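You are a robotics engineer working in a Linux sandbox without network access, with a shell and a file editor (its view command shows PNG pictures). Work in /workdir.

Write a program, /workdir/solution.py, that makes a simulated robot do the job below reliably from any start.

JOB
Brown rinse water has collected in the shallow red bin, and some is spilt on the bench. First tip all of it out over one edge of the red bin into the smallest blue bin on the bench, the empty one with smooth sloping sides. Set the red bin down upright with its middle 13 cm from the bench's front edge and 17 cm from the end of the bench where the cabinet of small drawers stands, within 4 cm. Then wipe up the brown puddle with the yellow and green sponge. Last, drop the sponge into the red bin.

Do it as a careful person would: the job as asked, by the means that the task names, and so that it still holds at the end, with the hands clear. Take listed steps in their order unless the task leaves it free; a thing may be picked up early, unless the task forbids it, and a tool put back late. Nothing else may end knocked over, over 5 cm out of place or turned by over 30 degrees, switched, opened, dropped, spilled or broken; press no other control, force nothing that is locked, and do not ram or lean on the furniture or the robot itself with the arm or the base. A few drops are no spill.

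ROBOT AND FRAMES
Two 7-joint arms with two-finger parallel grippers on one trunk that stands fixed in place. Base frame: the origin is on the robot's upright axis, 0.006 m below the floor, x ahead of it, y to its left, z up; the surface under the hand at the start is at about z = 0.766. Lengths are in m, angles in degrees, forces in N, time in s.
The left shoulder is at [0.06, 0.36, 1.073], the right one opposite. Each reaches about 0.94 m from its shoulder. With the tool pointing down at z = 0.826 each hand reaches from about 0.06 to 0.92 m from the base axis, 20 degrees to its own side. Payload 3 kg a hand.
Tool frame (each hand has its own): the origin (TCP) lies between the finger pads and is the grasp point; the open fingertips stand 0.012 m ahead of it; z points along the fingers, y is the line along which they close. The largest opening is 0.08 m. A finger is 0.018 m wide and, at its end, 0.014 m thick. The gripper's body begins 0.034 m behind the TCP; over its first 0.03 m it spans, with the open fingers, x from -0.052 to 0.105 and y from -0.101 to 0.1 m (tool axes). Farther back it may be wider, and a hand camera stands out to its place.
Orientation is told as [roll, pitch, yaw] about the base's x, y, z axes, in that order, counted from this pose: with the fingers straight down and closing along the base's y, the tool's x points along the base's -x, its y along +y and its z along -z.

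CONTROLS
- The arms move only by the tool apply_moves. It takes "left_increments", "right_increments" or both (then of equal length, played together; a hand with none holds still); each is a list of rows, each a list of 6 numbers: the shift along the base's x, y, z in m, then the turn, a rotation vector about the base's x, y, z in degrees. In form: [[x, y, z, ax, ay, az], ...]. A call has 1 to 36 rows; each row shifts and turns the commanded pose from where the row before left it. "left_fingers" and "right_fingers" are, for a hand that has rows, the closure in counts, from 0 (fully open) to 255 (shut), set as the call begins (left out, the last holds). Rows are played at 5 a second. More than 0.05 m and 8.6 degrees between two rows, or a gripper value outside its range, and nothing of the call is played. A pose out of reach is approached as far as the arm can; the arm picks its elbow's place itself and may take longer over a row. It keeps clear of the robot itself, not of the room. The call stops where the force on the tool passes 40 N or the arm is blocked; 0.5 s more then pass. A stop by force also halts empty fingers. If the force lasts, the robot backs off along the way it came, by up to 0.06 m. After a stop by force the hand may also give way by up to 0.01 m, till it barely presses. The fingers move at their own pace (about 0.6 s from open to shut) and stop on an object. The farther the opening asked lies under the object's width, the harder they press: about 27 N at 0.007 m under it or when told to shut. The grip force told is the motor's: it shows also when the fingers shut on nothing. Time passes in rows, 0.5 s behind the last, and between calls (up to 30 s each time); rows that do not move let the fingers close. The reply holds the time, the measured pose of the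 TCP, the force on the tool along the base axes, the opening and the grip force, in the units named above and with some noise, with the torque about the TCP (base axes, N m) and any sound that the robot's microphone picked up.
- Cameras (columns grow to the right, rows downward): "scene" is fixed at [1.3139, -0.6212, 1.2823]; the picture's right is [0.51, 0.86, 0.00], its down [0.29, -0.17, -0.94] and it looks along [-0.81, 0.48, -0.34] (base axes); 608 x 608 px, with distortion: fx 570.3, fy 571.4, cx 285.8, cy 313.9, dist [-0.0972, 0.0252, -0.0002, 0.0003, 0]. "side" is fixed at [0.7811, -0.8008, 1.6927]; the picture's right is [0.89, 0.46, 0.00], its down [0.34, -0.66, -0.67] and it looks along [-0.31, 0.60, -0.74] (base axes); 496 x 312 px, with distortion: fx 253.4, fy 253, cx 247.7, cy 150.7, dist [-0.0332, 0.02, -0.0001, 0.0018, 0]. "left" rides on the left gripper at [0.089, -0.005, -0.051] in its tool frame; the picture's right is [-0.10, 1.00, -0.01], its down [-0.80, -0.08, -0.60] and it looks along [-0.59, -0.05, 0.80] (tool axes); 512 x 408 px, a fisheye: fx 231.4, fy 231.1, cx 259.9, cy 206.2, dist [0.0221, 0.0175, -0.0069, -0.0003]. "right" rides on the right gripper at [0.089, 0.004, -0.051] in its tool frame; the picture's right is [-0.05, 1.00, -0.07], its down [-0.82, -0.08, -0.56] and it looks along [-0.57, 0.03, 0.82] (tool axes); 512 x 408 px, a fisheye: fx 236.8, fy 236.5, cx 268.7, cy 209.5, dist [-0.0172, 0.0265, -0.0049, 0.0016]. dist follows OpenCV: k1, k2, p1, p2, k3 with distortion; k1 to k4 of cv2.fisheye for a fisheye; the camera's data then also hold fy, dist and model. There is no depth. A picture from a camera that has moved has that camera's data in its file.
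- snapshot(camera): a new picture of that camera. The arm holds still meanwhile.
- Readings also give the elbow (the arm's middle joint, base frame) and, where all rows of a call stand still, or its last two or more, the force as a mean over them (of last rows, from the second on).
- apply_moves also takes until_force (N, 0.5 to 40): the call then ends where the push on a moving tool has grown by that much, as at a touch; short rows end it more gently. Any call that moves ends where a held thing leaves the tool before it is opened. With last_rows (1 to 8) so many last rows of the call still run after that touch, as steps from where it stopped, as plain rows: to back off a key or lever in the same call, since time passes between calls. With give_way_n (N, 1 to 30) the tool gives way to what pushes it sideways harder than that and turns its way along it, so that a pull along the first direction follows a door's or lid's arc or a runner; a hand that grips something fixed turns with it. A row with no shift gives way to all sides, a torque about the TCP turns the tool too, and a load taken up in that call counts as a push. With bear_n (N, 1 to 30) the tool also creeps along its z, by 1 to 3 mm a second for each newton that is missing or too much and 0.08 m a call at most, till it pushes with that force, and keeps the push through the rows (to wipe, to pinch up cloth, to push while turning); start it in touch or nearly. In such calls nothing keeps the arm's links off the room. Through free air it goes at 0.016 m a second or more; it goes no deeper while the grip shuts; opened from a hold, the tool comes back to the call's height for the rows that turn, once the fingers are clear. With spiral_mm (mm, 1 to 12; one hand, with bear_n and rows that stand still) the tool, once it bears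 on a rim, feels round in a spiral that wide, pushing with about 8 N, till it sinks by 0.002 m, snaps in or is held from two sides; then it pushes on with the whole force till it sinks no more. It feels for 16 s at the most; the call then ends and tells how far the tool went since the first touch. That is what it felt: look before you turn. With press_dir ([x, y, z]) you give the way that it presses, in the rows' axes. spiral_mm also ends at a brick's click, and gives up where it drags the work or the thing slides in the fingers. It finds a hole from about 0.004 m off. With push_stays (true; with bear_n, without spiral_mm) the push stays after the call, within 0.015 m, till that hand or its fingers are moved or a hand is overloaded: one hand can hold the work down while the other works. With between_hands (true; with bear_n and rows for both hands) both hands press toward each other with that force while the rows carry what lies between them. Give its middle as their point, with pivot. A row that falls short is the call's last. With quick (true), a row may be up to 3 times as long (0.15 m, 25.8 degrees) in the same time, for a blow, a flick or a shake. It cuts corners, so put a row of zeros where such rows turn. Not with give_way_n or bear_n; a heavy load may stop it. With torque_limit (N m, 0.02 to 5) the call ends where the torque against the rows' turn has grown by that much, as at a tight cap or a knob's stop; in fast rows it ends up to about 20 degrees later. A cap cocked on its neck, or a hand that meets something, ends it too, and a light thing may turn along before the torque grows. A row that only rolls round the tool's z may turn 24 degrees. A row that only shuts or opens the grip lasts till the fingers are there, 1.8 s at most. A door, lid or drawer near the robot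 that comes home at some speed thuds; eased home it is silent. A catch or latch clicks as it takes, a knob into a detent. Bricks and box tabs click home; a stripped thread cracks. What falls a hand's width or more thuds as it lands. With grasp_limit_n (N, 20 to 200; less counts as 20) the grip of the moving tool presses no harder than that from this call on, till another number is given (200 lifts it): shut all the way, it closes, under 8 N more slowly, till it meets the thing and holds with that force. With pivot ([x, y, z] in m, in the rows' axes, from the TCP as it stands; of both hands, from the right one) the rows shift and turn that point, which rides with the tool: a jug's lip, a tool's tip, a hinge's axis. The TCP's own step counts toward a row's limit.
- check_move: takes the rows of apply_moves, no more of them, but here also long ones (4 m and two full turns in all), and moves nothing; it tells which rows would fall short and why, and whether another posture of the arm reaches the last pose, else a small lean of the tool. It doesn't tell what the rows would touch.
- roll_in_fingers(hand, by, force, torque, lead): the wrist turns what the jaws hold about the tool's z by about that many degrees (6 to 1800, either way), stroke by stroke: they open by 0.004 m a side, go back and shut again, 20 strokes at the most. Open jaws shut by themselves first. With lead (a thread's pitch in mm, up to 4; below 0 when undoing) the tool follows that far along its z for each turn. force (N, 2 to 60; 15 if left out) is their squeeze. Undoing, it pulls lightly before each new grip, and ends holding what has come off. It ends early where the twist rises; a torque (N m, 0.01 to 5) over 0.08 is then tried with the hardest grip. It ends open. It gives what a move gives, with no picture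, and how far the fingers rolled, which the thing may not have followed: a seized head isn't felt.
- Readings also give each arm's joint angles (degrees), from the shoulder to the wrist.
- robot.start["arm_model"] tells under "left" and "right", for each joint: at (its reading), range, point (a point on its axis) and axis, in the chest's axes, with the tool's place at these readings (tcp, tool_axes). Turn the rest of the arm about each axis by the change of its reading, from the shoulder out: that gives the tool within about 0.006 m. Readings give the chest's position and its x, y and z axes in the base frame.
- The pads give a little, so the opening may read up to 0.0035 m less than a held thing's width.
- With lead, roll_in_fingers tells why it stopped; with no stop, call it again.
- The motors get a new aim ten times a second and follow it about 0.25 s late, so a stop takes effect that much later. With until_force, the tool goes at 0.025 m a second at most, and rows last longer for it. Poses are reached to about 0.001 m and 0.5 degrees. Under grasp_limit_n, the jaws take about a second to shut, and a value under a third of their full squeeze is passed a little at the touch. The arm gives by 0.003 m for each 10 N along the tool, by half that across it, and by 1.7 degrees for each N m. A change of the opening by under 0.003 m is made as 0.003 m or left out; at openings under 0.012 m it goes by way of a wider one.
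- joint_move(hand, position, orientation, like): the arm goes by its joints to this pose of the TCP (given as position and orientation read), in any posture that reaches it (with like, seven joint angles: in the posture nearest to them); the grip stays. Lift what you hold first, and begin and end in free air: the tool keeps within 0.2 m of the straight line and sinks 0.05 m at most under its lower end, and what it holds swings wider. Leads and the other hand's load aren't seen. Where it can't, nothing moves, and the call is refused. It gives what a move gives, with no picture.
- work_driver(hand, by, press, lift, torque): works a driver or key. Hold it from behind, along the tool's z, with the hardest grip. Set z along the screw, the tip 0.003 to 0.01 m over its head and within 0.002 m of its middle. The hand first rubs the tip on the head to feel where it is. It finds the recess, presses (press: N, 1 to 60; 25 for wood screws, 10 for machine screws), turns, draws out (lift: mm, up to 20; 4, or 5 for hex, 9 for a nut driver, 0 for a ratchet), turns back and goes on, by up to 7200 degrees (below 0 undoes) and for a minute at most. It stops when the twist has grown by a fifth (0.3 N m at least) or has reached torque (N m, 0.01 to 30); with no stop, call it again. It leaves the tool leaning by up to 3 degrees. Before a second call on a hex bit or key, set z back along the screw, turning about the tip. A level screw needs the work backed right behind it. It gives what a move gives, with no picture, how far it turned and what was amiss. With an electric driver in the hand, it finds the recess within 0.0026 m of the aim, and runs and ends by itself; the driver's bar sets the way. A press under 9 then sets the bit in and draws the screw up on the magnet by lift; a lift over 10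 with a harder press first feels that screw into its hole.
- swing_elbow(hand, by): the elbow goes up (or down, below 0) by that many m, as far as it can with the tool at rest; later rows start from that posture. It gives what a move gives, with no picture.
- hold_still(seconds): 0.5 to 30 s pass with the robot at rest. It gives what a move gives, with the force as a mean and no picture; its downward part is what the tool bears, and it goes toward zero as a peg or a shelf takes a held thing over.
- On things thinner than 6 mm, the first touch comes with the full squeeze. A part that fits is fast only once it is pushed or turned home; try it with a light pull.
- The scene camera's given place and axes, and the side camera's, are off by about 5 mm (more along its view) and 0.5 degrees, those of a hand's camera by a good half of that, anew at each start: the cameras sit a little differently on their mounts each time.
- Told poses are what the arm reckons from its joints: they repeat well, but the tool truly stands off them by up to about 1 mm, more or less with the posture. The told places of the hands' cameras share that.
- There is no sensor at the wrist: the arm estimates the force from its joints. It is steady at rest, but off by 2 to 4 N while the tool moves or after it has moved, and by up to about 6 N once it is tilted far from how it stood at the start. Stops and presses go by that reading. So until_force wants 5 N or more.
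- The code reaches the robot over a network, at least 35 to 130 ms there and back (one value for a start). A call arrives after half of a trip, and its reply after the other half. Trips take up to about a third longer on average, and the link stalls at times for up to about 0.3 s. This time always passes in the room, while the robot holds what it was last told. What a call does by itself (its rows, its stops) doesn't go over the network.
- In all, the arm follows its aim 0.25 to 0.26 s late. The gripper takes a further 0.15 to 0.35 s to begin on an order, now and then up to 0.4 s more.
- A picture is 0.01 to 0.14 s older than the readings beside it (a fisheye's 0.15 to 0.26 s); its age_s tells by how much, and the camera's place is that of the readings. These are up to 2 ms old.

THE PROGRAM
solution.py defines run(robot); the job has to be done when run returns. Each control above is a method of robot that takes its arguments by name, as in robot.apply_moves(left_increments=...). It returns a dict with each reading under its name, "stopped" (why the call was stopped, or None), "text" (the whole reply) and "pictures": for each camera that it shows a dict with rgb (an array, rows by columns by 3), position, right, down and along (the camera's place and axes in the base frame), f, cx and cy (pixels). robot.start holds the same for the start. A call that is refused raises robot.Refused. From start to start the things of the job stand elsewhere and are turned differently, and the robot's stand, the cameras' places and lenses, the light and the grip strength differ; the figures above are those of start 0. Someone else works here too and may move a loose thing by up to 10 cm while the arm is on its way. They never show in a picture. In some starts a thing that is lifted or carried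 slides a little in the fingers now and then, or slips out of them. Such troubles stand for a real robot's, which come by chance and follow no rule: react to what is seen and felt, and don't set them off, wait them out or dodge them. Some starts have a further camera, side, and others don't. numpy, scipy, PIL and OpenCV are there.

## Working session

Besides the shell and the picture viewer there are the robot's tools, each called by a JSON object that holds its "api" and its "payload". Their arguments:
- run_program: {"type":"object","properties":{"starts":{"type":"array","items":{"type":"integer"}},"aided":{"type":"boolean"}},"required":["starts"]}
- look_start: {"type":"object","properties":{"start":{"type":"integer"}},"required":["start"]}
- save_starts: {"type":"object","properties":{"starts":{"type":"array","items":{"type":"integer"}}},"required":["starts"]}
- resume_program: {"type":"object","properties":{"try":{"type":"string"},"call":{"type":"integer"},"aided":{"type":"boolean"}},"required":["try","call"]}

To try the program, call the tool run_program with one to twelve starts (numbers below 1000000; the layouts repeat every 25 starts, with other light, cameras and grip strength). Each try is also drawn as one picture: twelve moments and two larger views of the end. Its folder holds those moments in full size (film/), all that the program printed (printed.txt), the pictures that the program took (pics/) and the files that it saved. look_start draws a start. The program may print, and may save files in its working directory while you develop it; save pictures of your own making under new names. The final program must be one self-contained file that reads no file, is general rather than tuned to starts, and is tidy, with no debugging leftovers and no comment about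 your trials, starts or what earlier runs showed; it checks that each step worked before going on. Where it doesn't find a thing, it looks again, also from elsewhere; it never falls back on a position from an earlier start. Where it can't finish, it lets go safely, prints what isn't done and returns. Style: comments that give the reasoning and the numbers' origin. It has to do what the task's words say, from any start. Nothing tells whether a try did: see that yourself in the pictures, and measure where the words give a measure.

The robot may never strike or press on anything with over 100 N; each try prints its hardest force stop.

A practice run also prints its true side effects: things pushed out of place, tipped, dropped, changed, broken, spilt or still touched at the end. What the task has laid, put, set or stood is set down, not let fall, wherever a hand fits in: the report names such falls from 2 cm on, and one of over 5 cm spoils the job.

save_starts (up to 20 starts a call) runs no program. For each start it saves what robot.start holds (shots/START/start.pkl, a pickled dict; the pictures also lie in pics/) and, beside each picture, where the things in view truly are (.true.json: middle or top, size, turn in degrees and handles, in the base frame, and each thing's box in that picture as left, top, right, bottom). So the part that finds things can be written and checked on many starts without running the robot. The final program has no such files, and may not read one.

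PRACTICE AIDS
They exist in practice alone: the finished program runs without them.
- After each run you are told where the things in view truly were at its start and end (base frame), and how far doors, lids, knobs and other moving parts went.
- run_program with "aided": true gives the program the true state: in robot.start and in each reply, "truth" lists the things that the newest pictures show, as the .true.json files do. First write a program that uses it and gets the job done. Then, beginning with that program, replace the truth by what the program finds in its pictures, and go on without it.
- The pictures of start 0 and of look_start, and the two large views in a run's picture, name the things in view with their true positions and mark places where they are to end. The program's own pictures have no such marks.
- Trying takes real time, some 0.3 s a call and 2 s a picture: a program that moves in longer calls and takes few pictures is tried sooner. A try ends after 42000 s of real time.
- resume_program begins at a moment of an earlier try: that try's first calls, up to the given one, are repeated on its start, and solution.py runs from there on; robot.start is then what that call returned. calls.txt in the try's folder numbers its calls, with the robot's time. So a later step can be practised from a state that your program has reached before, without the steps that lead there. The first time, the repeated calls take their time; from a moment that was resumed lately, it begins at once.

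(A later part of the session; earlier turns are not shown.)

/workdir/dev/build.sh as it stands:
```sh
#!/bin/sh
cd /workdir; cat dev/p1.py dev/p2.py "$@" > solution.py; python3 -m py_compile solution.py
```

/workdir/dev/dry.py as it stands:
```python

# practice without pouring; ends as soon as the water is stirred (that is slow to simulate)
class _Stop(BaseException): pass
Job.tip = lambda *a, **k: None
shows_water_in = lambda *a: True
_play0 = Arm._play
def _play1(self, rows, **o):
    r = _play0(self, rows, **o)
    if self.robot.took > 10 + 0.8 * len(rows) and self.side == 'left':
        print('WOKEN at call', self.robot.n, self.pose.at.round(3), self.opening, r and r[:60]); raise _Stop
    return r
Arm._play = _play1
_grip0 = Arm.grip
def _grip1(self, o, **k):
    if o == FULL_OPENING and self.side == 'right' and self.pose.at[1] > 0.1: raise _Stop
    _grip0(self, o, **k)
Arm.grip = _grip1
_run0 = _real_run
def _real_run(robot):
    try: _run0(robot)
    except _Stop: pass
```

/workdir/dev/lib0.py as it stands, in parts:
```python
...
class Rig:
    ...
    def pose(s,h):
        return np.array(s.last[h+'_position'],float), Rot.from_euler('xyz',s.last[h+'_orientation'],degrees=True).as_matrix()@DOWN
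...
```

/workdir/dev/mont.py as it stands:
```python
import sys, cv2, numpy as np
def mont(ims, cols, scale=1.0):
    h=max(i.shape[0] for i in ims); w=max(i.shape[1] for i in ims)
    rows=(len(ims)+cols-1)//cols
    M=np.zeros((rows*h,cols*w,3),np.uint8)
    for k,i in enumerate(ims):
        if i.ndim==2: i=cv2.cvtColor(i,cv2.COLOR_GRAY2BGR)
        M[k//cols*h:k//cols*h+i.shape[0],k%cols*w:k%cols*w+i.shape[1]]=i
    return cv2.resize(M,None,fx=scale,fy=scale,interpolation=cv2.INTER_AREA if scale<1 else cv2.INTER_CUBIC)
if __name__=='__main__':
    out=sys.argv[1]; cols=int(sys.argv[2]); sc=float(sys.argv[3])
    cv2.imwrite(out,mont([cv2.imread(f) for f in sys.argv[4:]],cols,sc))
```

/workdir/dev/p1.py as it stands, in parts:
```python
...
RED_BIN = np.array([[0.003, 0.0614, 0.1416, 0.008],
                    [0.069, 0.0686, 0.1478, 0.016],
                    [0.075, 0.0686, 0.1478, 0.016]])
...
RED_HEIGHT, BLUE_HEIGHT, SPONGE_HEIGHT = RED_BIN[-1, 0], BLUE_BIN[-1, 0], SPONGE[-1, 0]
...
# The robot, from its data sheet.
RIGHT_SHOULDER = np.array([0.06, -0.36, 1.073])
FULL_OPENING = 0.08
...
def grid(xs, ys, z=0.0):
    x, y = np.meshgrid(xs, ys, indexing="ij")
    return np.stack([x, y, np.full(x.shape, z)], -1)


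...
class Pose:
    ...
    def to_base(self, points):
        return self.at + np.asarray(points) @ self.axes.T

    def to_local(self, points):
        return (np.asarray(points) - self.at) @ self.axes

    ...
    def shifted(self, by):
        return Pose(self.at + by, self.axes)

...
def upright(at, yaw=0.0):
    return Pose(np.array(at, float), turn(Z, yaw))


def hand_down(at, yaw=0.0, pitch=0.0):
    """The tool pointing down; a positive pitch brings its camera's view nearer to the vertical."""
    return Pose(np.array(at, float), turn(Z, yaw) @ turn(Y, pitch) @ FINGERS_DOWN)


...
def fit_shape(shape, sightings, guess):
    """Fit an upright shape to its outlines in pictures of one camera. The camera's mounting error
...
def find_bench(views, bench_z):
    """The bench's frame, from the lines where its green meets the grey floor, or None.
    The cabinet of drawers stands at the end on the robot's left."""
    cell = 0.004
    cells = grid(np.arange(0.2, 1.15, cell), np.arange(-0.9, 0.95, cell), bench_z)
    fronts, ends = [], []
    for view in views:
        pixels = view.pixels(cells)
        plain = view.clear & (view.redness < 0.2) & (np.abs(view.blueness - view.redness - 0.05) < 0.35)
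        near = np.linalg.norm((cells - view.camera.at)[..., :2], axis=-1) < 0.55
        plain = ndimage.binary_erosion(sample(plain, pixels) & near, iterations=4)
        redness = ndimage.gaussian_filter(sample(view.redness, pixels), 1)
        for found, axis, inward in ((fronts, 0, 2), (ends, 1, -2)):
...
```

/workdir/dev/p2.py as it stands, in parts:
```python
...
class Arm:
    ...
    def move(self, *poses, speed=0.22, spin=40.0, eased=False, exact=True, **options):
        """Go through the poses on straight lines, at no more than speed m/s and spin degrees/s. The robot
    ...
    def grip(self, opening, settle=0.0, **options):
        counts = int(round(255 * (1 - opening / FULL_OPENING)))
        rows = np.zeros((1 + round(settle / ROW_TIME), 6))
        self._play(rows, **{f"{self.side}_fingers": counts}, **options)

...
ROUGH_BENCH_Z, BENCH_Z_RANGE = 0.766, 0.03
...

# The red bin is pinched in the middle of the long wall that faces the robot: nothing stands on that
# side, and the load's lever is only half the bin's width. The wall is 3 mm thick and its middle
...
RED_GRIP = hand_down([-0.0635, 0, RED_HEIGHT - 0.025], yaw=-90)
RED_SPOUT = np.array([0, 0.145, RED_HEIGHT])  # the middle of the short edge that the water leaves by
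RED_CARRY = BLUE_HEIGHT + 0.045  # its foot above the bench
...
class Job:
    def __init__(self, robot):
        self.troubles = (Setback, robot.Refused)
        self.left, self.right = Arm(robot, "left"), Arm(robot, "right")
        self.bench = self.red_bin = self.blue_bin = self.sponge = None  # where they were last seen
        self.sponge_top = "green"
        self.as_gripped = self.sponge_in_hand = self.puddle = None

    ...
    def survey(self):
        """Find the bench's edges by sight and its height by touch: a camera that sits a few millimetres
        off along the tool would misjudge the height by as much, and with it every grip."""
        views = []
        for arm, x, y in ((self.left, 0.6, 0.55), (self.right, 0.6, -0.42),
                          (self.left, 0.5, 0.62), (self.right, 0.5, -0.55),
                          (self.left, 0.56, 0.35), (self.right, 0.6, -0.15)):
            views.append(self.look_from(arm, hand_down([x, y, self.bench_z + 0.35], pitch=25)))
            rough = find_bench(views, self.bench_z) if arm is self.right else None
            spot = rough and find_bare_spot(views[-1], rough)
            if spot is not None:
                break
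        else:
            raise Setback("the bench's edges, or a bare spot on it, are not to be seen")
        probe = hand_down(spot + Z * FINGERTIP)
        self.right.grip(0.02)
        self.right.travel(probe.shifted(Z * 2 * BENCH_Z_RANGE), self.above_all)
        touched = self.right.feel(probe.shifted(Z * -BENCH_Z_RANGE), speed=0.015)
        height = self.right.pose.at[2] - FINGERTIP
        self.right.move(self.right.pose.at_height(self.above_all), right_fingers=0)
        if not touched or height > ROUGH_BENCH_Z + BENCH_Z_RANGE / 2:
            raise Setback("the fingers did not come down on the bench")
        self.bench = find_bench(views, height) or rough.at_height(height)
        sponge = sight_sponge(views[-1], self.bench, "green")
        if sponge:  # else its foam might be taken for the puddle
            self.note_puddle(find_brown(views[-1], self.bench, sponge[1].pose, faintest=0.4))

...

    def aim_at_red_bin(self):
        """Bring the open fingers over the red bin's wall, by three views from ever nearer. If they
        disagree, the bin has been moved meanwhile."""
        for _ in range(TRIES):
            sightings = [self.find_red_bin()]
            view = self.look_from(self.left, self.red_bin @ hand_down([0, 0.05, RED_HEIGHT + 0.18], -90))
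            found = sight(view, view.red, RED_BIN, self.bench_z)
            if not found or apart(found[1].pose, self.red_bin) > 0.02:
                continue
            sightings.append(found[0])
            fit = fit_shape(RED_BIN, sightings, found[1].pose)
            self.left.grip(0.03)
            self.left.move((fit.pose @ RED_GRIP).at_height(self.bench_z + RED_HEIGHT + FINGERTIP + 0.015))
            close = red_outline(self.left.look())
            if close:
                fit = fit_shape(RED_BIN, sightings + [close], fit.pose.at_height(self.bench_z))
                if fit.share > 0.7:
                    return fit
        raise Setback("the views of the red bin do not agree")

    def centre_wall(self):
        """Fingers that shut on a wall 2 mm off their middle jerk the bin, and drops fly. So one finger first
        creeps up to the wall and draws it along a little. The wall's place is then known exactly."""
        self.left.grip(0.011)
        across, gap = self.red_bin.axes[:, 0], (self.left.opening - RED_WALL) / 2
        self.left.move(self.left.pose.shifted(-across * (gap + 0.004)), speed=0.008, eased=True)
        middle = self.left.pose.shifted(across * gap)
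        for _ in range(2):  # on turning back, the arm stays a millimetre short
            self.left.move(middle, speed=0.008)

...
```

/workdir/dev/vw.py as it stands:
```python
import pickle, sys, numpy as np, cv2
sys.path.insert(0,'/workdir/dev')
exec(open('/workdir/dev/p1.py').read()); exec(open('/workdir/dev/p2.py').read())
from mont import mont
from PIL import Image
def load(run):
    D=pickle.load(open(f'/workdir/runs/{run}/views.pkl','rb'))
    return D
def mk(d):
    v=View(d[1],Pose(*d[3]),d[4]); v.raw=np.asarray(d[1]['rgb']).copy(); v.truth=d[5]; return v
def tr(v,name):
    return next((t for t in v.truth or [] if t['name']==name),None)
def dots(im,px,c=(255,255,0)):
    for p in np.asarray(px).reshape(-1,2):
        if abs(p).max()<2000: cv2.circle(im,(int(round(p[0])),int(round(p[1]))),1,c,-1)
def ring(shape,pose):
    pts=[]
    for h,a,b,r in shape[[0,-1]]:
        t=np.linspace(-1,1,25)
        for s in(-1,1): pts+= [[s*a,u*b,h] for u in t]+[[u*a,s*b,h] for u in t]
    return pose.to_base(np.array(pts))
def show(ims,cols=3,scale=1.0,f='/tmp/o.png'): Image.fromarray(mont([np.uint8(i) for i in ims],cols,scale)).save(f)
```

```bash
cd /workdir; cat runs/025_start128/printed.txt; cut -c1-260 runs/025_start128/log.txt | head -90
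```

```text
Trying to set the red bin down at its place: the left hand did not get to [0.269 0.453 0.865].
Trying to set the red bin down at its place: the left hand did not get to [0.269 0.453 0.865].
Trying to set the red bin down at its place: the left hand did not get to [0.269 0.453 0.865].
Trying to set the red bin down at its place: the left hand did not get to [0.269 0.453 0.865].
Not done: set the red bin down at its place; wipe up the puddle; drop the sponge into the red bin; see that the red bin is still at its place.
1 t=2.4 (2) survey l [0.5994, 0.5504, 1.115] [0.1, 25.2, -0.2] F [-0.5, -0.3, 0.5] w 0.0799 g 0.0 q [-5, 20, -15, 84, -3, 101, -20]  
2 survey snap left view 0
      TRUE red reject bin [0.374, 0.473, 0.807] -75.0 0
      TRUE small blue parts bin [0.37, 0.061, 0.835] -79.0 0
      TRUE sponge [0.404, -0.5, 0.786] None None
3 t=5.8 (2) survey r [0.6002, -0.4205, 1.1165] [0.0, 24.7, 0.1] F [1.4, 0.5, 0.8] w 0.0799 g 0.1 q [9, 15, -16, 91, 1, 100, -8]  
4 survey snap right view 1
    find_bench [0.1943, 0.6169, 0.766] yaw 5.9 tilt 0.0
5 t=7.3 (1) survey r [0.6003, -0.4203, 1.1164] [0.0, 24.7, 0.1] F [1.5, 0.6, 0.5] w 0.0198 g 0.0 q [9, 15, -16, 91, 1, 100, -8]  
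6 t=9.8 (2) survey r [0.4443, -0.3983, 0.8379] [-0.1, 0.4, 0.0] F [1.6, 1.6, 2.0] w 0.0198 g 0.0 q [13, 3, -18, 158, 3, 19, -8]  
7 t=14.4 (3) survey r [0.445, -0.3977, 0.7822] [0.0, 0.0, 0.0] F [2.8, 1.0, 0.6] w 0.0198 g 0.1 q [7, 15, -9, 156, 16, 9, -17] STOP stopped in row 21 (right hand): the force on the tool passed its limit at 40 N (the readings are from after the stop); the comma
8 t=16.0 (2) survey r [0.4443, -0.3977, 0.9859] [0.1, 0.0, 0.0] F [1.2, 0.7, 1.4] w 0.0799 g 0.1 q [11, -22, -17, 155, -8, 47, 1]  EXTRA {'stops so far': '1, the hardest at 40 N'}
    find_bench [0.1978, 0.6167, 0.7702] yaw 5.8 tilt 0.0
    fit_shape [0.4041, -0.4979, 0.77] yaw 8.2 tilt 0.0 share 1.00
    find_brown [(587, [0.056, -0.931], [0.104, -0.865])]
9 t=19.0 (2) empty>find_blue_bin r [0.3943, -0.0263, 1.1902] [-0.1, 19.9, 0.1] F [3.4, -0.1, -0.6] w 0.0799 g 0.1 q [29, -6, 10, 107, 13, 96, 38]  EXTRA {'stops so far': '1, the hardest at 40 N'}
10 empty>find_blue_bin snap right view 2
    fit_shape [0.3715, 0.0649, 0.7699] yaw 10.6 tilt 0.0 share 0.96
    find_blue_bin ('[0.3715, 0.0649, 0.7699] yaw 10.6 tilt 0.0', [0.93])
11 t=21.9 (2) empty r [0.2781, -0.3983, 1.2196] [30.0, -0.2, -0.2] F [1.9, 2.5, 2.8] w 0.0799 g 0.0 q [14, -65, -27, 144, 6, 97, 2]  EXTRA {'stops so far': '1, the hardest at 40 N'}
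12 t=24.4 (2) empty>take>aim_at>find l [0.3174, 0.4275, 1.0703] [0.1, 27.5, -0.1] F [0.4, 1.6, 0.8] w 0.0799 g 0.0 q [-1, -33, -9, 148, -8, 92, -6]  EXTRA {'stops so far': '1, the hardest at 40 N'}
13 empty>take>aim_at>find snap left view 3
    fit_shape [0.3735, 0.4707, 0.77] yaw 15.5 tilt 0.0 share 1.00
14 t=27.5 (2) empty>take>aim_at l [0.3611, 0.5186, 1.0261] [-0.1, 0.2, -74.3] F [0.0, 0.7, 1.4] w 0.0799 g 0.0 q [9, -42, -36, 158, -27, 62, -80]  EXTRA {'stops so far': '1, the hardest at 40 N'}
15 empty>take>aim_at snap left view 4
    fit_shape [0.3742, 0.474, 0.7701] yaw 15.4 tilt 0.0 share 1.00
    fit_shape [0.3757, 0.4736, 0.77] yaw 15.5 tilt 0.0 share 1.00
16 t=28.8 (1) empty>take>aim_at l [0.3611, 0.5185, 1.0261] [-0.1, 0.2, -74.2] F [-0.2, 1.0, 1.1] w 0.0302 g 0.1 q [9, -42, -36, 158, -27, 62, -80]  EXTRA {'stops so far': '1, the hardest at 40 N'}
17 t=32.6 (3) empty>take>aim_at l [0.3134, 0.4566, 0.8722] [-0.1, 0.3, -74.8] F [-0.5, -0.4, -0.5] w 0.0302 g 0.0 q [-76, -58, 79, 173, 74, 59, -142]  EXTRA {'stops so far': '1, the hardest at 40 N'}
18 empty>take>aim_at snap left view 5
    fit_shape [0.3751, 0.4735, 0.7702] yaw 15.6 tilt 0.0 share 1.00
19 t=35.5 (2) empty>take l [0.3141, 0.4562, 0.8195] [-0.2, -0.2, -74.3] F [-2.0, 0.0, 0.8] w 0.0302 g 0.2 q [-87, -51, 95, 170, 87, 51, -148]  EXTRA {'stops so far': '1, the hardest at 40 N'}
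20 empty>take snap left view 6
21 t=36.7 (1) empty>take>centre_wall l [0.3139, 0.4562, 0.8196] [0.3, -0.2, -74.3] F [-1.3, -0.5, 0.5] w 0.0112 g 0.1 q [-87, -51, 95, 170, 88, 51, -149]  EXTRA {'stops so far': '1, the hardest at 40 N'}
22 t=38.9 (2) empty>take>centre_wall l [0.3065, 0.4541, 0.8201] [0.3, -0.2, -74.3] F [-0.3, -0.2, -0.3] w 0.0112 g 0.4 q [-85, -51, 94, 172, 88, 50, -149]  EXTRA {'stops so far': '1, the hardest at 40 N'}
23 t=40.1 (1) empty>take>centre_wall l [0.3102, 0.4553, 0.8202] [0.3, -0.2, -74.3] F [-0.8, -1.2, 0.0] w 0.0112 g 0.0 q [-86, -51, 95, 171, 88, 50, -149]  EXTRA {'stops so far': '1, the hardest at 40 N'}
24 t=40.8 (1) empty>take>centre_wall l [0.3102, 0.4553, 0.8202] [0.3, -0.2, -74.3] F [-0.9, -1.2, 0.0] w 0.0112 g 0.0 q [-86, -51, 95, 171, 88, 50, -149]  EXTRA {'stops so far': '1, the hardest at 40 N'}
25 t=41.8 (1) empty>take l [0.3101, 0.4553, 0.8202] [0.2, -0.2, -74.3] F [-1.1, -1.4, 0.1] w 0.0029 g 42.1 q [-86, -51, 95, 171, 88, 50, -149]  EXTRA {'stops so far': '1, the hardest at 40 N'}
26 empty>take snap left view 7
      TRUE red reject bin [0.371, 0.472, 0.807] -74.0 0
27 t=46.0 (5) empty>take l [0.3136, 0.4568, 0.9945] [-0.2, -0.3, -74.4] F [-1.4, 0.7, -3.4] w 0.0029 g 42.0 q [-71, -71, 52, 168, 50, 79, -136]  EXTRA {'stops so far': '1, the hardest at 40 N'}
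28 empty>take>check_seat snap left view 8
      TRUE red reject bin [0.375, 0.473, 0.981] -74.0 0
29 t=53.5 (8) empty l [0.3308, -0.0594, 0.9948] [0.1, 0.3, -79.5] F [-2.0, 1.2, -3.5] w 0.0029 g 41.8 q [-41, -77, 77, 127, 72, 92, -69]  EXTRA {'stops so far': '1, the hardest at 40 N'}
30 empty snap right view 9
      TRUE red reject bin [0.393, -0.048, 0.982] -79.0 1
31 empty>check_seat snap left view 10
32 t=58.0 (42) empty>tip l [0.3365, -0.0947, 1.0153] [0.1, -44.9, -79.2] F [-0.5, 0.2, -4.4] w 0.0029 g 42.0 q [-30, -69, 79, 145, 115, 71, -86]  EXTRA {'stops so far': '1, the hardest at 40 N'}
33 t=63.8 (342) empty>tip l [0.325, -0.0346, 1.0397] [-1.2, -75.9, -78.6] F [-0.8, -0.5, -2.0] w 0.0029 g 41.9 q [-22, -64, 76, 164, 147, 81, -110]  EXTRA {'stops so far': '1, the hardest at 40 N'}
34 t=69.4 (749) empty>tip l [0.3105, 0.0387, 1.0509] [-179.7, -73.8, 100.0] F [0.1, 0.1, -1.2] w 0.0029 g 41.8 q [23, -16, 7, 174, 134, 93, -162]  EXTRA {'stops so far': '1, the hardest at 40 N'}
35 t=72.9 (367) empty l [0.3109, 0.0388, 1.0511] [-179.7, -73.8, 100.0] F [0.3, 0.4, -0.8] w 0.0029 g 42.5 q [23, -16, 7, 174, 134, 93, -162]  EXTRA {'stops so far': '1, the hardest at 40 N'}
36 t=77.9 (565) empty>tip l [0.3311, -0.0594, 0.9956] [0.0, -0.1, -79.3] F [-2.8, -1.0, -1.5] w 0.0029 g 41.4 q [19, -3, 38, 134, 3, 49, -24]  EXTRA {'stops so far': '1, the hardest at 40 N'}
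37 empty snap right view 11
      TRUE red reject bin [0.393, -0.048, 0.983] -79.0 0
38 empty>check_seat snap left view 12
39 t=82.9 (558) empty l [0.2679, 0.4527, 0.9957] [0.1, 0.1, -84.6] F [-1.0, 0.4, -2.1] w 0.0029 g 41.5 q [-70, -84, 49, 174, 48, 88, -150]  EXTRA {'stops so far': '1, the hardest at 40 N'}
40 t=86.0 (348) empty>find_blue_bin r [0.3723, 0.016, 1.19] [-0.2, 20.2, 0.1] F [1.5, -0.3, 0.2] w 0.0799 g 0.2 q [29, -4, 14, 104, 15, 95, 43]  EXTRA {'stops so far': '1, the hardest at 40 N'}
41 empty>find_blue_bin snap right view 13
      TRUE red reject bin [0.332, 0.458, 0.982] -85.0 0
    fit_shape [0.3726, 0.0643, 0.7698] yaw 10.4 tilt 0.0 share 0.97
    find_blue_bin ('[0.3726, 0.0643, 0.7698] yaw 10.4 tilt 0.0', [0.93, 0.94])
42 t=87.1 (114) place>set_down l [0.2698, 0.4525, 0.995] [-0.2, 0.1, -84.0] F [-1.5, 0.1, -2.0] w 0.0029 g 42.7 q [-70, -83, 49, 173, 49, 88, -149]  EXTRA {'stops so far': '1, the hardest at 40 N'}
43 t=88.3 (136) place>set_down l [0.2709, 0.4539, 0.9667] [-0.2, 0.0, -84.0] F [-1.4, -1.1, -0.3] w 0.0029 g 41.8 q [-80, -99, 63, 174, 64, 102, -158]  EXTRA {'left hand out of reach, approached as far as the arm can': 'row 3 (row 3: joint 2, 4 at its end (1 i
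44 t=89.2 (113) make_safe l [0.2714, 0.4534, 0.9959] [-0.4, 0.0, -84.0] F [0.1, 1.6, -3.0] w 0.0029 g 41.8 q [-79, -92, 54, 172, 55, 98, -156]  EXTRA {'stops so far': '1, the hardest at 40 N'}
45 t=91.0 (215) make_safe l [0.3131, 0.4572, 0.9949] [0.2, 0.0, -74.6] F [-0.9, 1.2, -1.0] w 0.0029 g 41.7 q [-79, -82, 58, 166, 57, 90, -143]  EXTRA {'stops so far': '1, the hardest at 40 N'}
46 t=92.8 (223) place>set_down l [0.2696, 0.4525, 0.9955] [-0.2, -0.1, -83.8] F [-1.1, 0.3, -1.6] w 0.0029 g 41.7 q [-74, -87, 51, 173, 51, 92, -152]  EXTRA {'stops so far': '1, the hardest at 40 N'}
47 t=93.9 (146) place>set_down l [0.2711, 0.4532, 0.9683] [-0.2, -0.2, -83.7] F [-1.1, 0.2, -0.8] w 0.0029 g 41.9 q [-80, -99, 63, 174, 64, 102, -158]  EXTRA {'left hand out of reach, approached as far as the arm can': 'row 3 (row 3: joint 2, 4 at its end (1 i
48 t=94.9 (121) make_safe l [0.271, 0.4539, 0.9956] [-0.2, -0.1, -83.8] F [-0.4, 0.1, -1.1] w 0.0029 g 41.9 q [-79, -92, 54, 172, 55, 97, -156]  EXTRA {'stops so far': '1, the hardest at 40 N'}
49 t=96.5 (187) make_safe l [0.3141, 0.4558, 0.9951] [0.2, -0.1, -74.6] F [-2.4, 0.5, -0.8] w 0.0029 g 42.2 q [-79, -82, 58, 166, 57, 90, -142]  EXTRA {'stops so far': '1, the hardest at 40 N'}
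50 t=98.2 (215) place>set_down l [0.2688, 0.4528, 0.9948] [-0.3, -0.1, -84.1] F [0.0, 1.7, -1.8] w 0.0029 g 42.2 q [-73, -87, 51, 173, 51, 91, -152]  EXTRA {'stops so far': '1, the hardest at 40 N'}
51 t=99.4 (146) place>set_down l [0.2697, 0.4536, 0.9692] [-0.3, -0.2, -84.1] F [-1.8, -0.4, -1.1] w 0.0029 g 41.7 q [-80, -99, 62, 174, 63, 102, -158]  EXTRA {'left hand out of reach, approached as far as the arm can': 'row 3 (row 3: joint 2, 4 at its end (1 
52 t=100.4 (124) make_safe l [0.2699, 0.4542, 0.9952] [-0.3, -0.1, -84.0] F [-0.4, 0.0, -2.9] w 0.0029 g 42.2 q [-78, -92, 54, 172, 55, 97, -156]  EXTRA {'stops so far': '1, the hardest at 40 N'}
53 t=102.1 (226) make_safe l [0.3141, 0.4556, 0.9953] [0.1, 0.0, -74.5] F [-0.4, -0.8, -2.0] w 0.0029 g 42.3 q [-79, -82, 58, 166, 57, 90, -142]  EXTRA {'stops so far': '1, the hardest at 40 N'}
54 t=103.9 (216) place>set_down l [0.2693, 0.4532, 0.9958] [-0.3, -0.1, -83.9] F [0.0, 0.1, -1.4] w 0.0029 g 42.2 q [-73, -87, 51, 173, 51, 91, -152]  EXTRA {'stops so far': '1, the hardest at 40 N'}
55 t=105.1 (154) place>set_down l [0.2708, 0.4538, 0.9691] [-0.2, -0.1, -84.1] F [-1.0, -0.7, -1.1] w 0.0029 g 42.2 q [-80, -99, 62, 174, 63, 102, -158]  EXTRA {'left hand out of reach, approached as far as the arm can': 'row 3 (row 3: joint 2, 4 at its end (1
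56 t=106.0 (121) let_go>make_safe l [0.2704, 0.4543, 0.9957] [-0.2, 0.0, -84.1] F [-0.4, 0.5, -3.7] w 0.0029 g 42.0 q [-78, -92, 54, 172, 55, 97, -156]  EXTRA {'stops so far': '1, the hardest at 40 N'}
57 t=107.8 (216) let_go>make_safe l [0.314, 0.4555, 0.9948] [0.1, 0.0, -74.7] F [-1.3, -0.6, -0.8] w 0.0029 g 41.6 q [-79, -82, 58, 166, 57, 90, -142]  EXTRA {'stops so far': '1, the hardest at 40 N'}
58 t=108.6 (90) let_go>set_down l [0.3138, 0.457, 0.9956] [-0.1, 0.0, -74.1] F [-1.8, -1.1, -1.4] w 0.0029 g 42.0 q [-80, -82, 58, 166, 57, 90, -142]  EXTRA {'stops so far': '1, the hardest at 40 N'}
59 t=110.5 (236) let_go>set_down l [0.3137, 0.4559, 0.8652] [-0.1, 0.0, -74.1] F [-1.2, 1.0, -2.2] w 0.0029 g 41.9 q [-80, -74, 86, 172, 84, 75, -145]  EXTRA {'stops so far': '1, the hardest at 40 N'}
60 t=114.8 (501) let_go>set_down l [0.3136, 0.4562, 0.8201] [0.1, -0.2, -74.5] F [-0.9, 0.6, 0.5] w 0.0029 g 42.0 q [-84, -71, 98, 170, 95, 70, -148] STOP stopped in row 18 (left hand): the force on the tool changed by as much as was asked; the commanded pose 
61 t=116.0 (141) let_go>set_down l [0.3136, 0.4562, 0.8201] [0.1, -0.2, -74.4] F [-0.7, 0.6, 0.2] w 0.0299 g 0.0 q [-84, -71, 98, 170, 95, 70, -148]  EXTRA {'stops so far': '1, the hardest at 40 N'}
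62 t=118.2 (241) let_go>set_down l [0.3132, 0.4563, 0.9904] [0.2, -0.2, -74.4] F [0.7, -0.3, -2.1] w 0.0299 g 0.0 q [-78, -82, 58, 167, 57, 89, -142]  EXTRA {'stops so far': '1, the hardest at 40 N'}
real 6940
```

View /tmp/o.png

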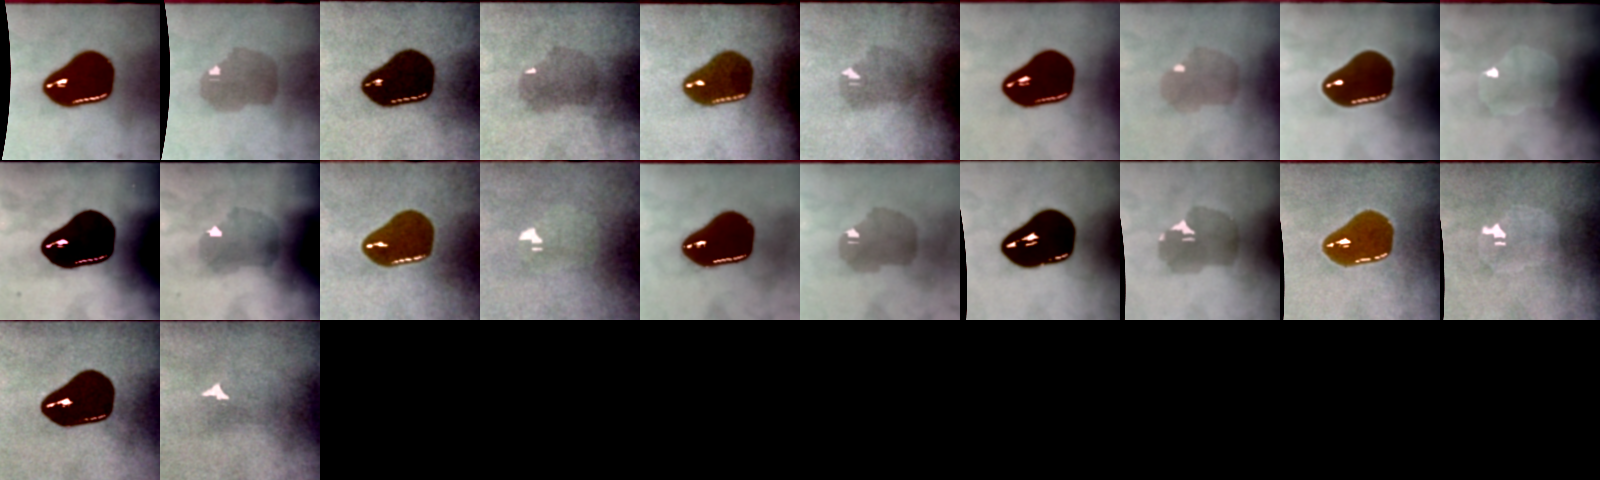

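View /workdir/runs/025_start128/film.png

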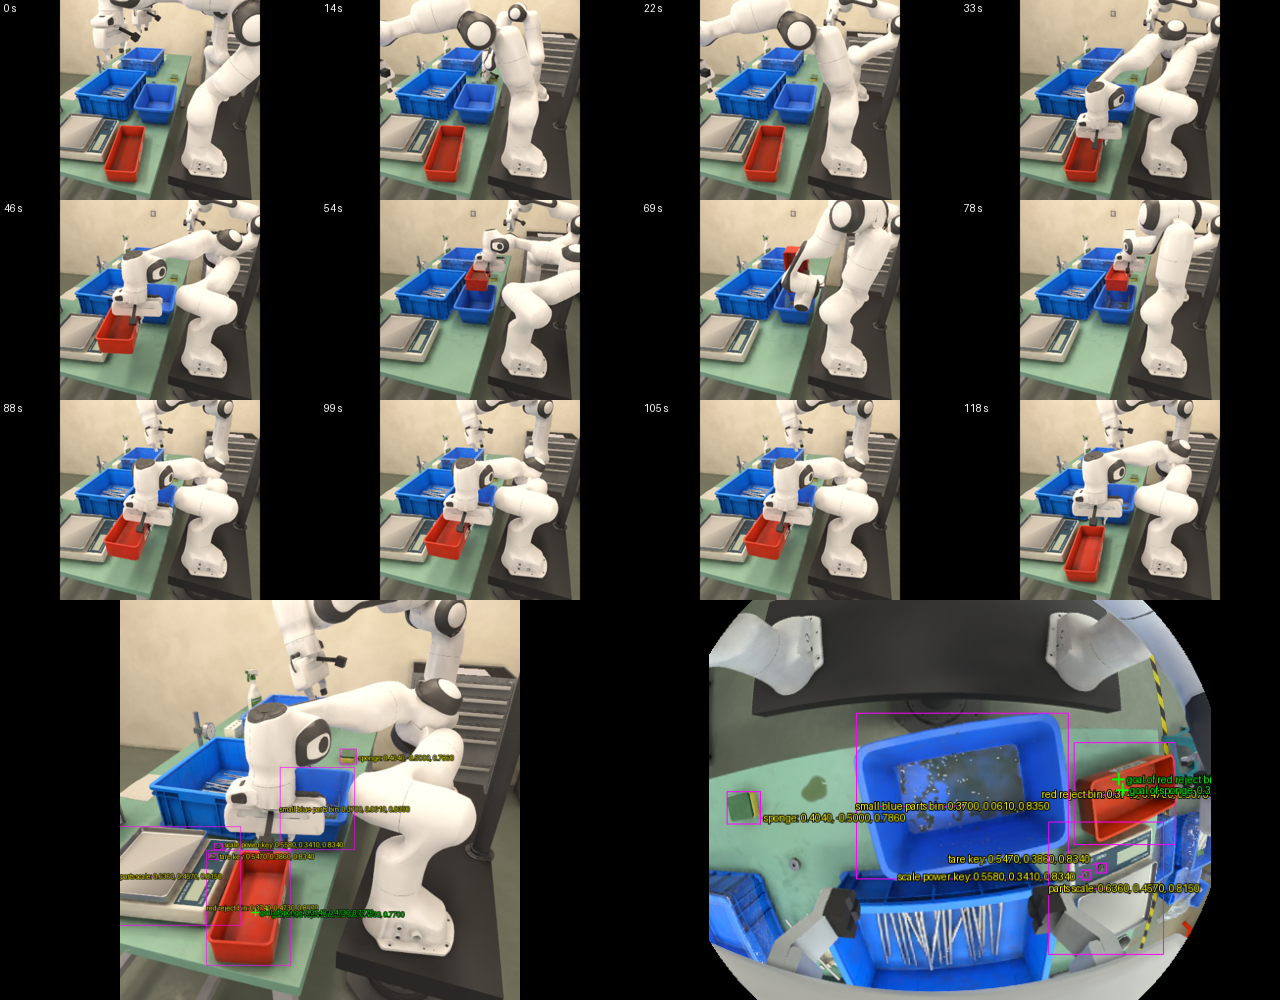

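```bash
cd /workdir; cat > /tmp/a.py <<'E'
exec(open('/workdir/dev/vw.py').read())
import json,glob,os
for n in list(range(13))+[128,353]:
    p='/workdir/shots/%d'%n; T={}
    for f in glob.glob(p+'/**/*.true.json',recursive=True):
        j=json.load(open(f)); j=j if isinstance(j,list) else j.get('things',j)
        for t in j: T[t['name']]=t
    b=T['packing bench front']; B=upright(b['top'],b['yaw']+90)@upright([-.13,.975,0])
    r=T.get('red reject bin')
    S=np.array([.06,.36])
    g=(B@upright([.118,-.17,0])@RED_GRIP).at
    out=f"{n} bench {B.at.round(3)} {B.yaw:.0f} goal {np.linalg.norm(g[:2]-S):.3f}"
    if r:
        R=upright(r['centre'],(r['yaw']+180)%180-90); out+=f" start {np.linalg.norm((R@RED_GRIP).at[:2]-S):.3f} red {B.to_local(R.at).round(3)[:2]} {R.yaw-B.yaw:.0f}"
    for k in ('parts scale','sponge','small blue parts bin'):
        if k in T: out+=f" {k[:7]} {B.to_local(T[k]['centre']).round(3)[:2]}"
    print(out)
print(sorted(T))
E
python3 /tmp/a.py; for r in runs/025*; do echo $r; grep -h "set_down\|wipe_over" $r/log.txt | grep -o "q \[[^]]*\]" | awk -F, '{if($4>m)m=$4}END{print m}'; done | paste - -
```

```text
0 bench [0.463 0.531 0.766] -3 goal 0.449 start 0.445 red [ 0.106 -0.27 ] 8 sponge [ 0.211 -1.04 ] small b [ 0.12  -0.612]
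1 bench [0.47  0.571 0.755] -5 goal 0.451 start 0.424 red [ 0.091 -0.176] 1 sponge [ 0.078 -1.064] small b [ 0.128 -0.632]
2 bench [0.512 0.559 0.763] -2 goal 0.501 start 0.503 red [ 0.115 -0.182] 25 sponge [ 0.13  -1.117] small b [ 0.125 -0.613]
3 bench [0.36  0.586 0.759] 5 goal 0.374 start 0.411 red [ 0.155 -0.163] 10 sponge [ 0.1   -1.135] small b [ 0.115 -0.572]
4 bench [0.469 0.515 0.762] -5 goal 0.449 start 0.450 red [ 0.107 -0.162] 35 sponge [ 0.218 -0.918] small b [ 0.127 -0.62 ]
5 bench [0.45  0.575 0.756] -2 goal 0.441 start 0.438 red [ 0.11  -0.179] 30 sponge [ 0.147 -1.151] small b [ 0.132 -0.611]
6 bench [0.54  0.52  0.765] -7 goal 0.513 start 0.477 red [ 0.079 -0.152] 8 sponge [ 0.075 -1.104] small b [ 0.123 -0.616]
7 bench [0.377 0.588 0.757] 3 goal 0.385 start 0.374 red [ 0.102 -0.274] -23 sponge [ 0.061 -1.047] small b [ 0.132 -0.625]
8 bench [0.431 0.557 0.754] -3 goal 0.417 start 0.451 red [ 0.152 -0.181] 12 sponge [ 0.08  -1.049] small b [ 0.13  -0.626]
9 bench [0.484 0.552 0.763] -3 goal 0.470 start 0.445 red [ 0.09  -0.204] 23 sponge [ 0.167 -1.083] small b [ 0.129 -0.618]
10 bench [0.424 0.614 0.768] 5 goal 0.442 start 0.470 red [ 0.148 -0.257] 1 sponge [ 0.199 -1.041] small b [ 0.124 -0.619]
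11 bench [0.486 0.574 0.75 ] 1 goal 0.486 start 0.487 red [ 0.118 -0.156] -2 sponge [ 0.203 -1.087] small b [ 0.118 -0.57 ]
12 bench [0.426 0.589 0.755] -2 goal 0.419 start 0.455 red [ 0.157 -0.192] -5 sponge [ 0.171 -1.051] small b [ 0.13  -0.624]
128 bench [0.206 0.621 0.77 ] 5 goal 0.235 start 0.270 red [ 0.155 -0.162] 10 sponge [ 0.1   -1.134] small b [ 0.115 -0.572]
353 bench [0.355 0.636 0.754] 5 goal 0.380 start 0.418 red [ 0.156 -0.163] 10 sponge [ 0.1   -1.135] small b [ 0.116 -0.573]
['packing bench front', 'red reject bin', 'scale power key', 'small blue parts bin', 'sponge', 'tare key']
runs/025_start100	 152
runs/025_start105	 151
runs/025_start126	 156
runs/025_start127	 140
runs/025_start128	 174
runs/025_start129	 155
runs/025_start131	 149
runs/025_start132	 157
runs/025_start136	 141
runs/025_start137	 156
runs/025_start84	 148
runs/025_start85	 148
```

```bash
cd /workdir; cp dev/p1.py /tmp/p1_025.py; cp dev/p2.py /tmp/p2_025.py; python3 - <<'E'
p=open('dev/p1.py').read()
p=p.replace("RIGHT_SHOULDER = np.array([0.06, -0.36, 1.073])","LEFT_SHOULDER, RIGHT_SHOULDER = np.array([[0.06, 0.36, 1.073], [0.06, -0.36, 1.073]])")
p=p.replace("grid(np.arange(0.2, 1.15, cell)","grid(np.arange(0.14, 1.15, cell)")
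open('dev/p1.py','w').write(p)
p=open('dev/p2.py').read()
old=p[p.index("# The red bin is pinched in the middle"):p.index("RED_SPOUT =")]
new='''# The red bin is pinched in the middle of a long wall, where the load's lever is only half its width.
# The wall is 3 mm thick and its middle 0.0635 from the bin's. 0.025 under the rim the pads clear the
# lip and the palm keeps 9 mm off it.
RED_WALL = 0.003
NEAR_WALL_GRIP, FAR_WALL_GRIP = (hand_down([x, 0, RED_HEIGHT - 0.025], yaw=-90) for x in (-0.0635, 0.0635))
LEAST_REACH = 0.33  # at bench level the elbow is fully folded with the hand 0.27 from the shoulder's axis
'''
p=p.replace(old,new)
p=p.replace('''        self.sponge_top = "green"
''','''        self.red_grip, self.sponge_top = NEAR_WALL_GRIP, "green"
''')
p=p.replace('''    def aim_at_red_bin(self):''','''    def choose_wall(self):
        """The near wall, as nothing stands on that side; the far one where the arm could not fold enough."""
        reach = min(np.linalg.norm(((place @ NEAR_WALL_GRIP).at - LEFT_SHOULDER)[:2])
                    for place in (self.red_bin, self.red_place))
        self.red_grip = NEAR_WALL_GRIP if reach > LEAST_REACH else FAR_WALL_GRIP

    def aim_at_red_bin(self):''')
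p=p.replace('''            fit = fit_shape(RED_BIN, sightings, found[1].pose)
            self.left.grip(0.03)''','''            fit = fit_shape(RED_BIN, sightings, found[1].pose)
            self.choose_wall()
            self.left.grip(0.03)''')
p=p.replace('''        across, gap = self.red_bin.axes[:, 0], (self.left.opening - RED_WALL) / 2
        self.left.move(self.left.pose.shifted(-across * (gap + 0.004)), speed=0.008, eased=True)
        middle = self.left.pose.shifted(across * gap)''','''        outward, gap = self.red_bin.axes[:, 0] * np.sign(self.red_grip.at[0]), (self.left.opening - RED_WALL) / 2
        self.left.move(self.left.pose.shifted(outward * (gap + 0.004)), speed=0.008, eased=True)
        middle = self.left.pose.shifted(-outward * gap)''')
p=p.replace("RED_GRIP","self.red_grip")
p=p.replace("probe.shifted(Z * -BENCH_Z_RANGE), speed=0.015","probe.shifted(Z * -BENCH_Z_RANGE), speed=0.01")
open('dev/p2.py','w').write(p)
E
grep -n "red_grip\|WALL_GRIP" dev/p2.py
cat > /tmp/b.py <<'E'
exec(open('/workdir/dev/vw.py').read())
import glob,os
for path in sorted(glob.glob('/workdir/runs/025*')):
    run=os.path.basename(path); D=load(run); V=[mk(d) for d in D[:2]]
    t=next(t for d in D for t in d[5] or [] if t['name']=='packing bench front'); B=upright(t['top'],t['yaw']+90)@upright([-.13,.975,0])
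    b=find_bench(V,B.at[2]); g=[.13,-.17,0]
    print(run,((b.to_base(g)-B.to_base(g))*1000).round(),round(b.yaw-B.yaw,1))
E
python3 /tmp/b.py; grep -h "STOP" runs/025*/log.txt | grep survey | cut -c1-200
```

```text
109:NEAR_WALL_GRIP, FAR_WALL_GRIP = (hand_down([x, 0, RED_HEIGHT - 0.025], yaw=-90) for x in (-0.0635, 0.0635))
135:        self.red_grip, self.sponge_top = NEAR_WALL_GRIP, "green"
233:        reach = min(np.linalg.norm(((place @ NEAR_WALL_GRIP).at - LEFT_SHOULDER)[:2])
235:        self.red_grip = NEAR_WALL_GRIP if reach > LEAST_REACH else FAR_WALL_GRIP
250:            self.left.move((fit.pose @ self.red_grip).at_height(self.bench_z + RED_HEIGHT + FINGERTIP + 0.015))
262:        outward, gap = self.red_bin.axes[:, 0] * np.sign(self.red_grip.at[0]), (self.left.opening - RED_WALL) / 2
271:        if self.left.feel(self.red_bin @ self.red_grip):
292:        self.left.move(*(pose @ self.red_grip for pose in poses), speed=speed, spin=spin, eased=eased)
305:        return self.left.pose @ self.red_grip.inverse()
339:        touched = self.left.feel((place @ self.red_grip).shifted(Z * -0.012), speed=0.015)
025_start100 [1. 0. 0.] 0.2
025_start105 [ 9. -3.  0.] -0.4
025_start126 [-2. -2.  0.] 0.4
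025_start127 [2. 1. 0.] 0.0
025_start128 [-6. -2.  0.] 0.8
025_start129 [ 8. -1.  0.] -0.2
025_start131 [-5.  4.  0.] 0.6
025_start132 [10. -2.  0.] -0.1
025_start136 [-2. -6.  0.] 0.4
025_start137 [ 3. -3.  0.] -0.4
025_start84 [ 8. -2.  0.] -0.3
025_start85 [1. 2. 0.] 0.2
7 t=14.8 (4) survey r [0.5517, -0.439, 0.7759] [0.1, 0.1, -0.1] F [-0.6, 0.3, 1.2] w 0.0198 g 0.0 q [-6, 26, -3, 136, 4, 18, -12] STOP stopped in row 24 (right hand): the force on the tool changed by 
7 t=14.0 (4) survey r [0.539, -0.4162, 0.7752] [0.0, -0.1, 0.0] F [-0.5, -1.5, -0.1] w 0.0202 g 0.2 q [-2, 24, -3, 139, 5, 16, -10] STOP stopped in row 25 (right hand): the force on the tool changed b
7 t=14.2 (4) survey r [0.5333, -0.4262, 0.7771] [0.1, 0.0, -0.1] F [-0.7, 0.0, 2.0] w 0.02 g 0.1 q [-5, 24, -3, 140, 4, 16, -11] STOP stopped in row 23 (right hand): the force on the tool changed by a
7 t=14.8 (4) survey r [0.5371, -0.4215, 0.7695] [-0.1, 0.0, 0.3] F [0.3, 2.4, -0.6] w 0.0197 g 0.0 q [-4, 25, -3, 139, 4, 16, -10] STOP stopped in row 26 (right hand): the force on the tool changed by
7 t=14.4 (3) survey r [0.445, -0.3977, 0.7822] [0.0, 0.0, 0.0] F [2.8, 1.0, 0.6] w 0.0198 g 0.1 q [7, 15, -9, 156, 16, 9, -17] STOP stopped in row 21 (right hand): the force on the tool passed its lim
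7 t=15.0 (4) survey r [0.5123, -0.4686, 0.7688] [-0.1, 0.1, -0.2] F [-1.8, -2.0, 2.9] w 0.0197 g 0.1 q [-8, 24, -4, 142, 7, 14, -18] STOP stopped in row 26 (right hand): the force on the tool changed 
7 t=14.1 (4) survey r [0.5715, -0.4429, 0.7721] [0.0, 0.0, -0.3] F [2.2, -1.7, 0.5] w 0.0198 g 0.1 q [-6, 28, -3, 132, 4, 20, -12] STOP stopped in row 25 (right hand): the force on the tool changed by
7 t=15.5 (4) survey r [0.5723, -0.4158, 0.7642] [-0.1, -0.1, -0.1] F [1.6, -1.0, -0.8] w 0.0204 g 0.0 q [-3, 29, -2, 132, 3, 19, -8] STOP stopped in row 27 (right hand): the force on the tool changed 
7 t=14.0 (3) survey r [0.5617, -0.4222, 0.7823] [-0.1, 0.0, -0.2] F [0.7, 0.6, 0.4] w 0.0202 g 0.2 q [-3, 26, -4, 135, 4, 20, -10] STOP stopped in row 22 (right hand): the force on the tool changed by
7 t=13.5 (4) survey r [0.5195, -0.3875, 0.7798] [-0.1, 0.0, -0.3] F [-1.7, 0.4, 1.8] w 0.0197 g 0.2 q [-2, 22, -1, 143, 1, 15, -4] STOP stopped in row 22 (right hand): the force on the tool changed by
7 t=14.2 (3) survey r [0.5505, -0.4333, 0.7791] [0.0, 0.4, -0.2] F [0.0, 0.3, 1.2] w 0.0204 g 0.1 q [-5, 25, -3, 136, 4, 19, -11] STOP stopped in row 22 (right hand): the force on the tool changed by 
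7 t=15.7 (4) survey r [0.5751, -0.417, 0.7642] [0.1, -0.1, 0.1] F [0.0, -0.5, 0.3] w 0.0201 g 0.2 q [-1, 30, -5, 132, 7, 19, -12] STOP stopped in row 27 (right hand): the force on the tool changed by 
```

```bash
cd /workdir; sh dev/build.sh dev/dbg.py dev/dry.py
```

```text
(no output)
```

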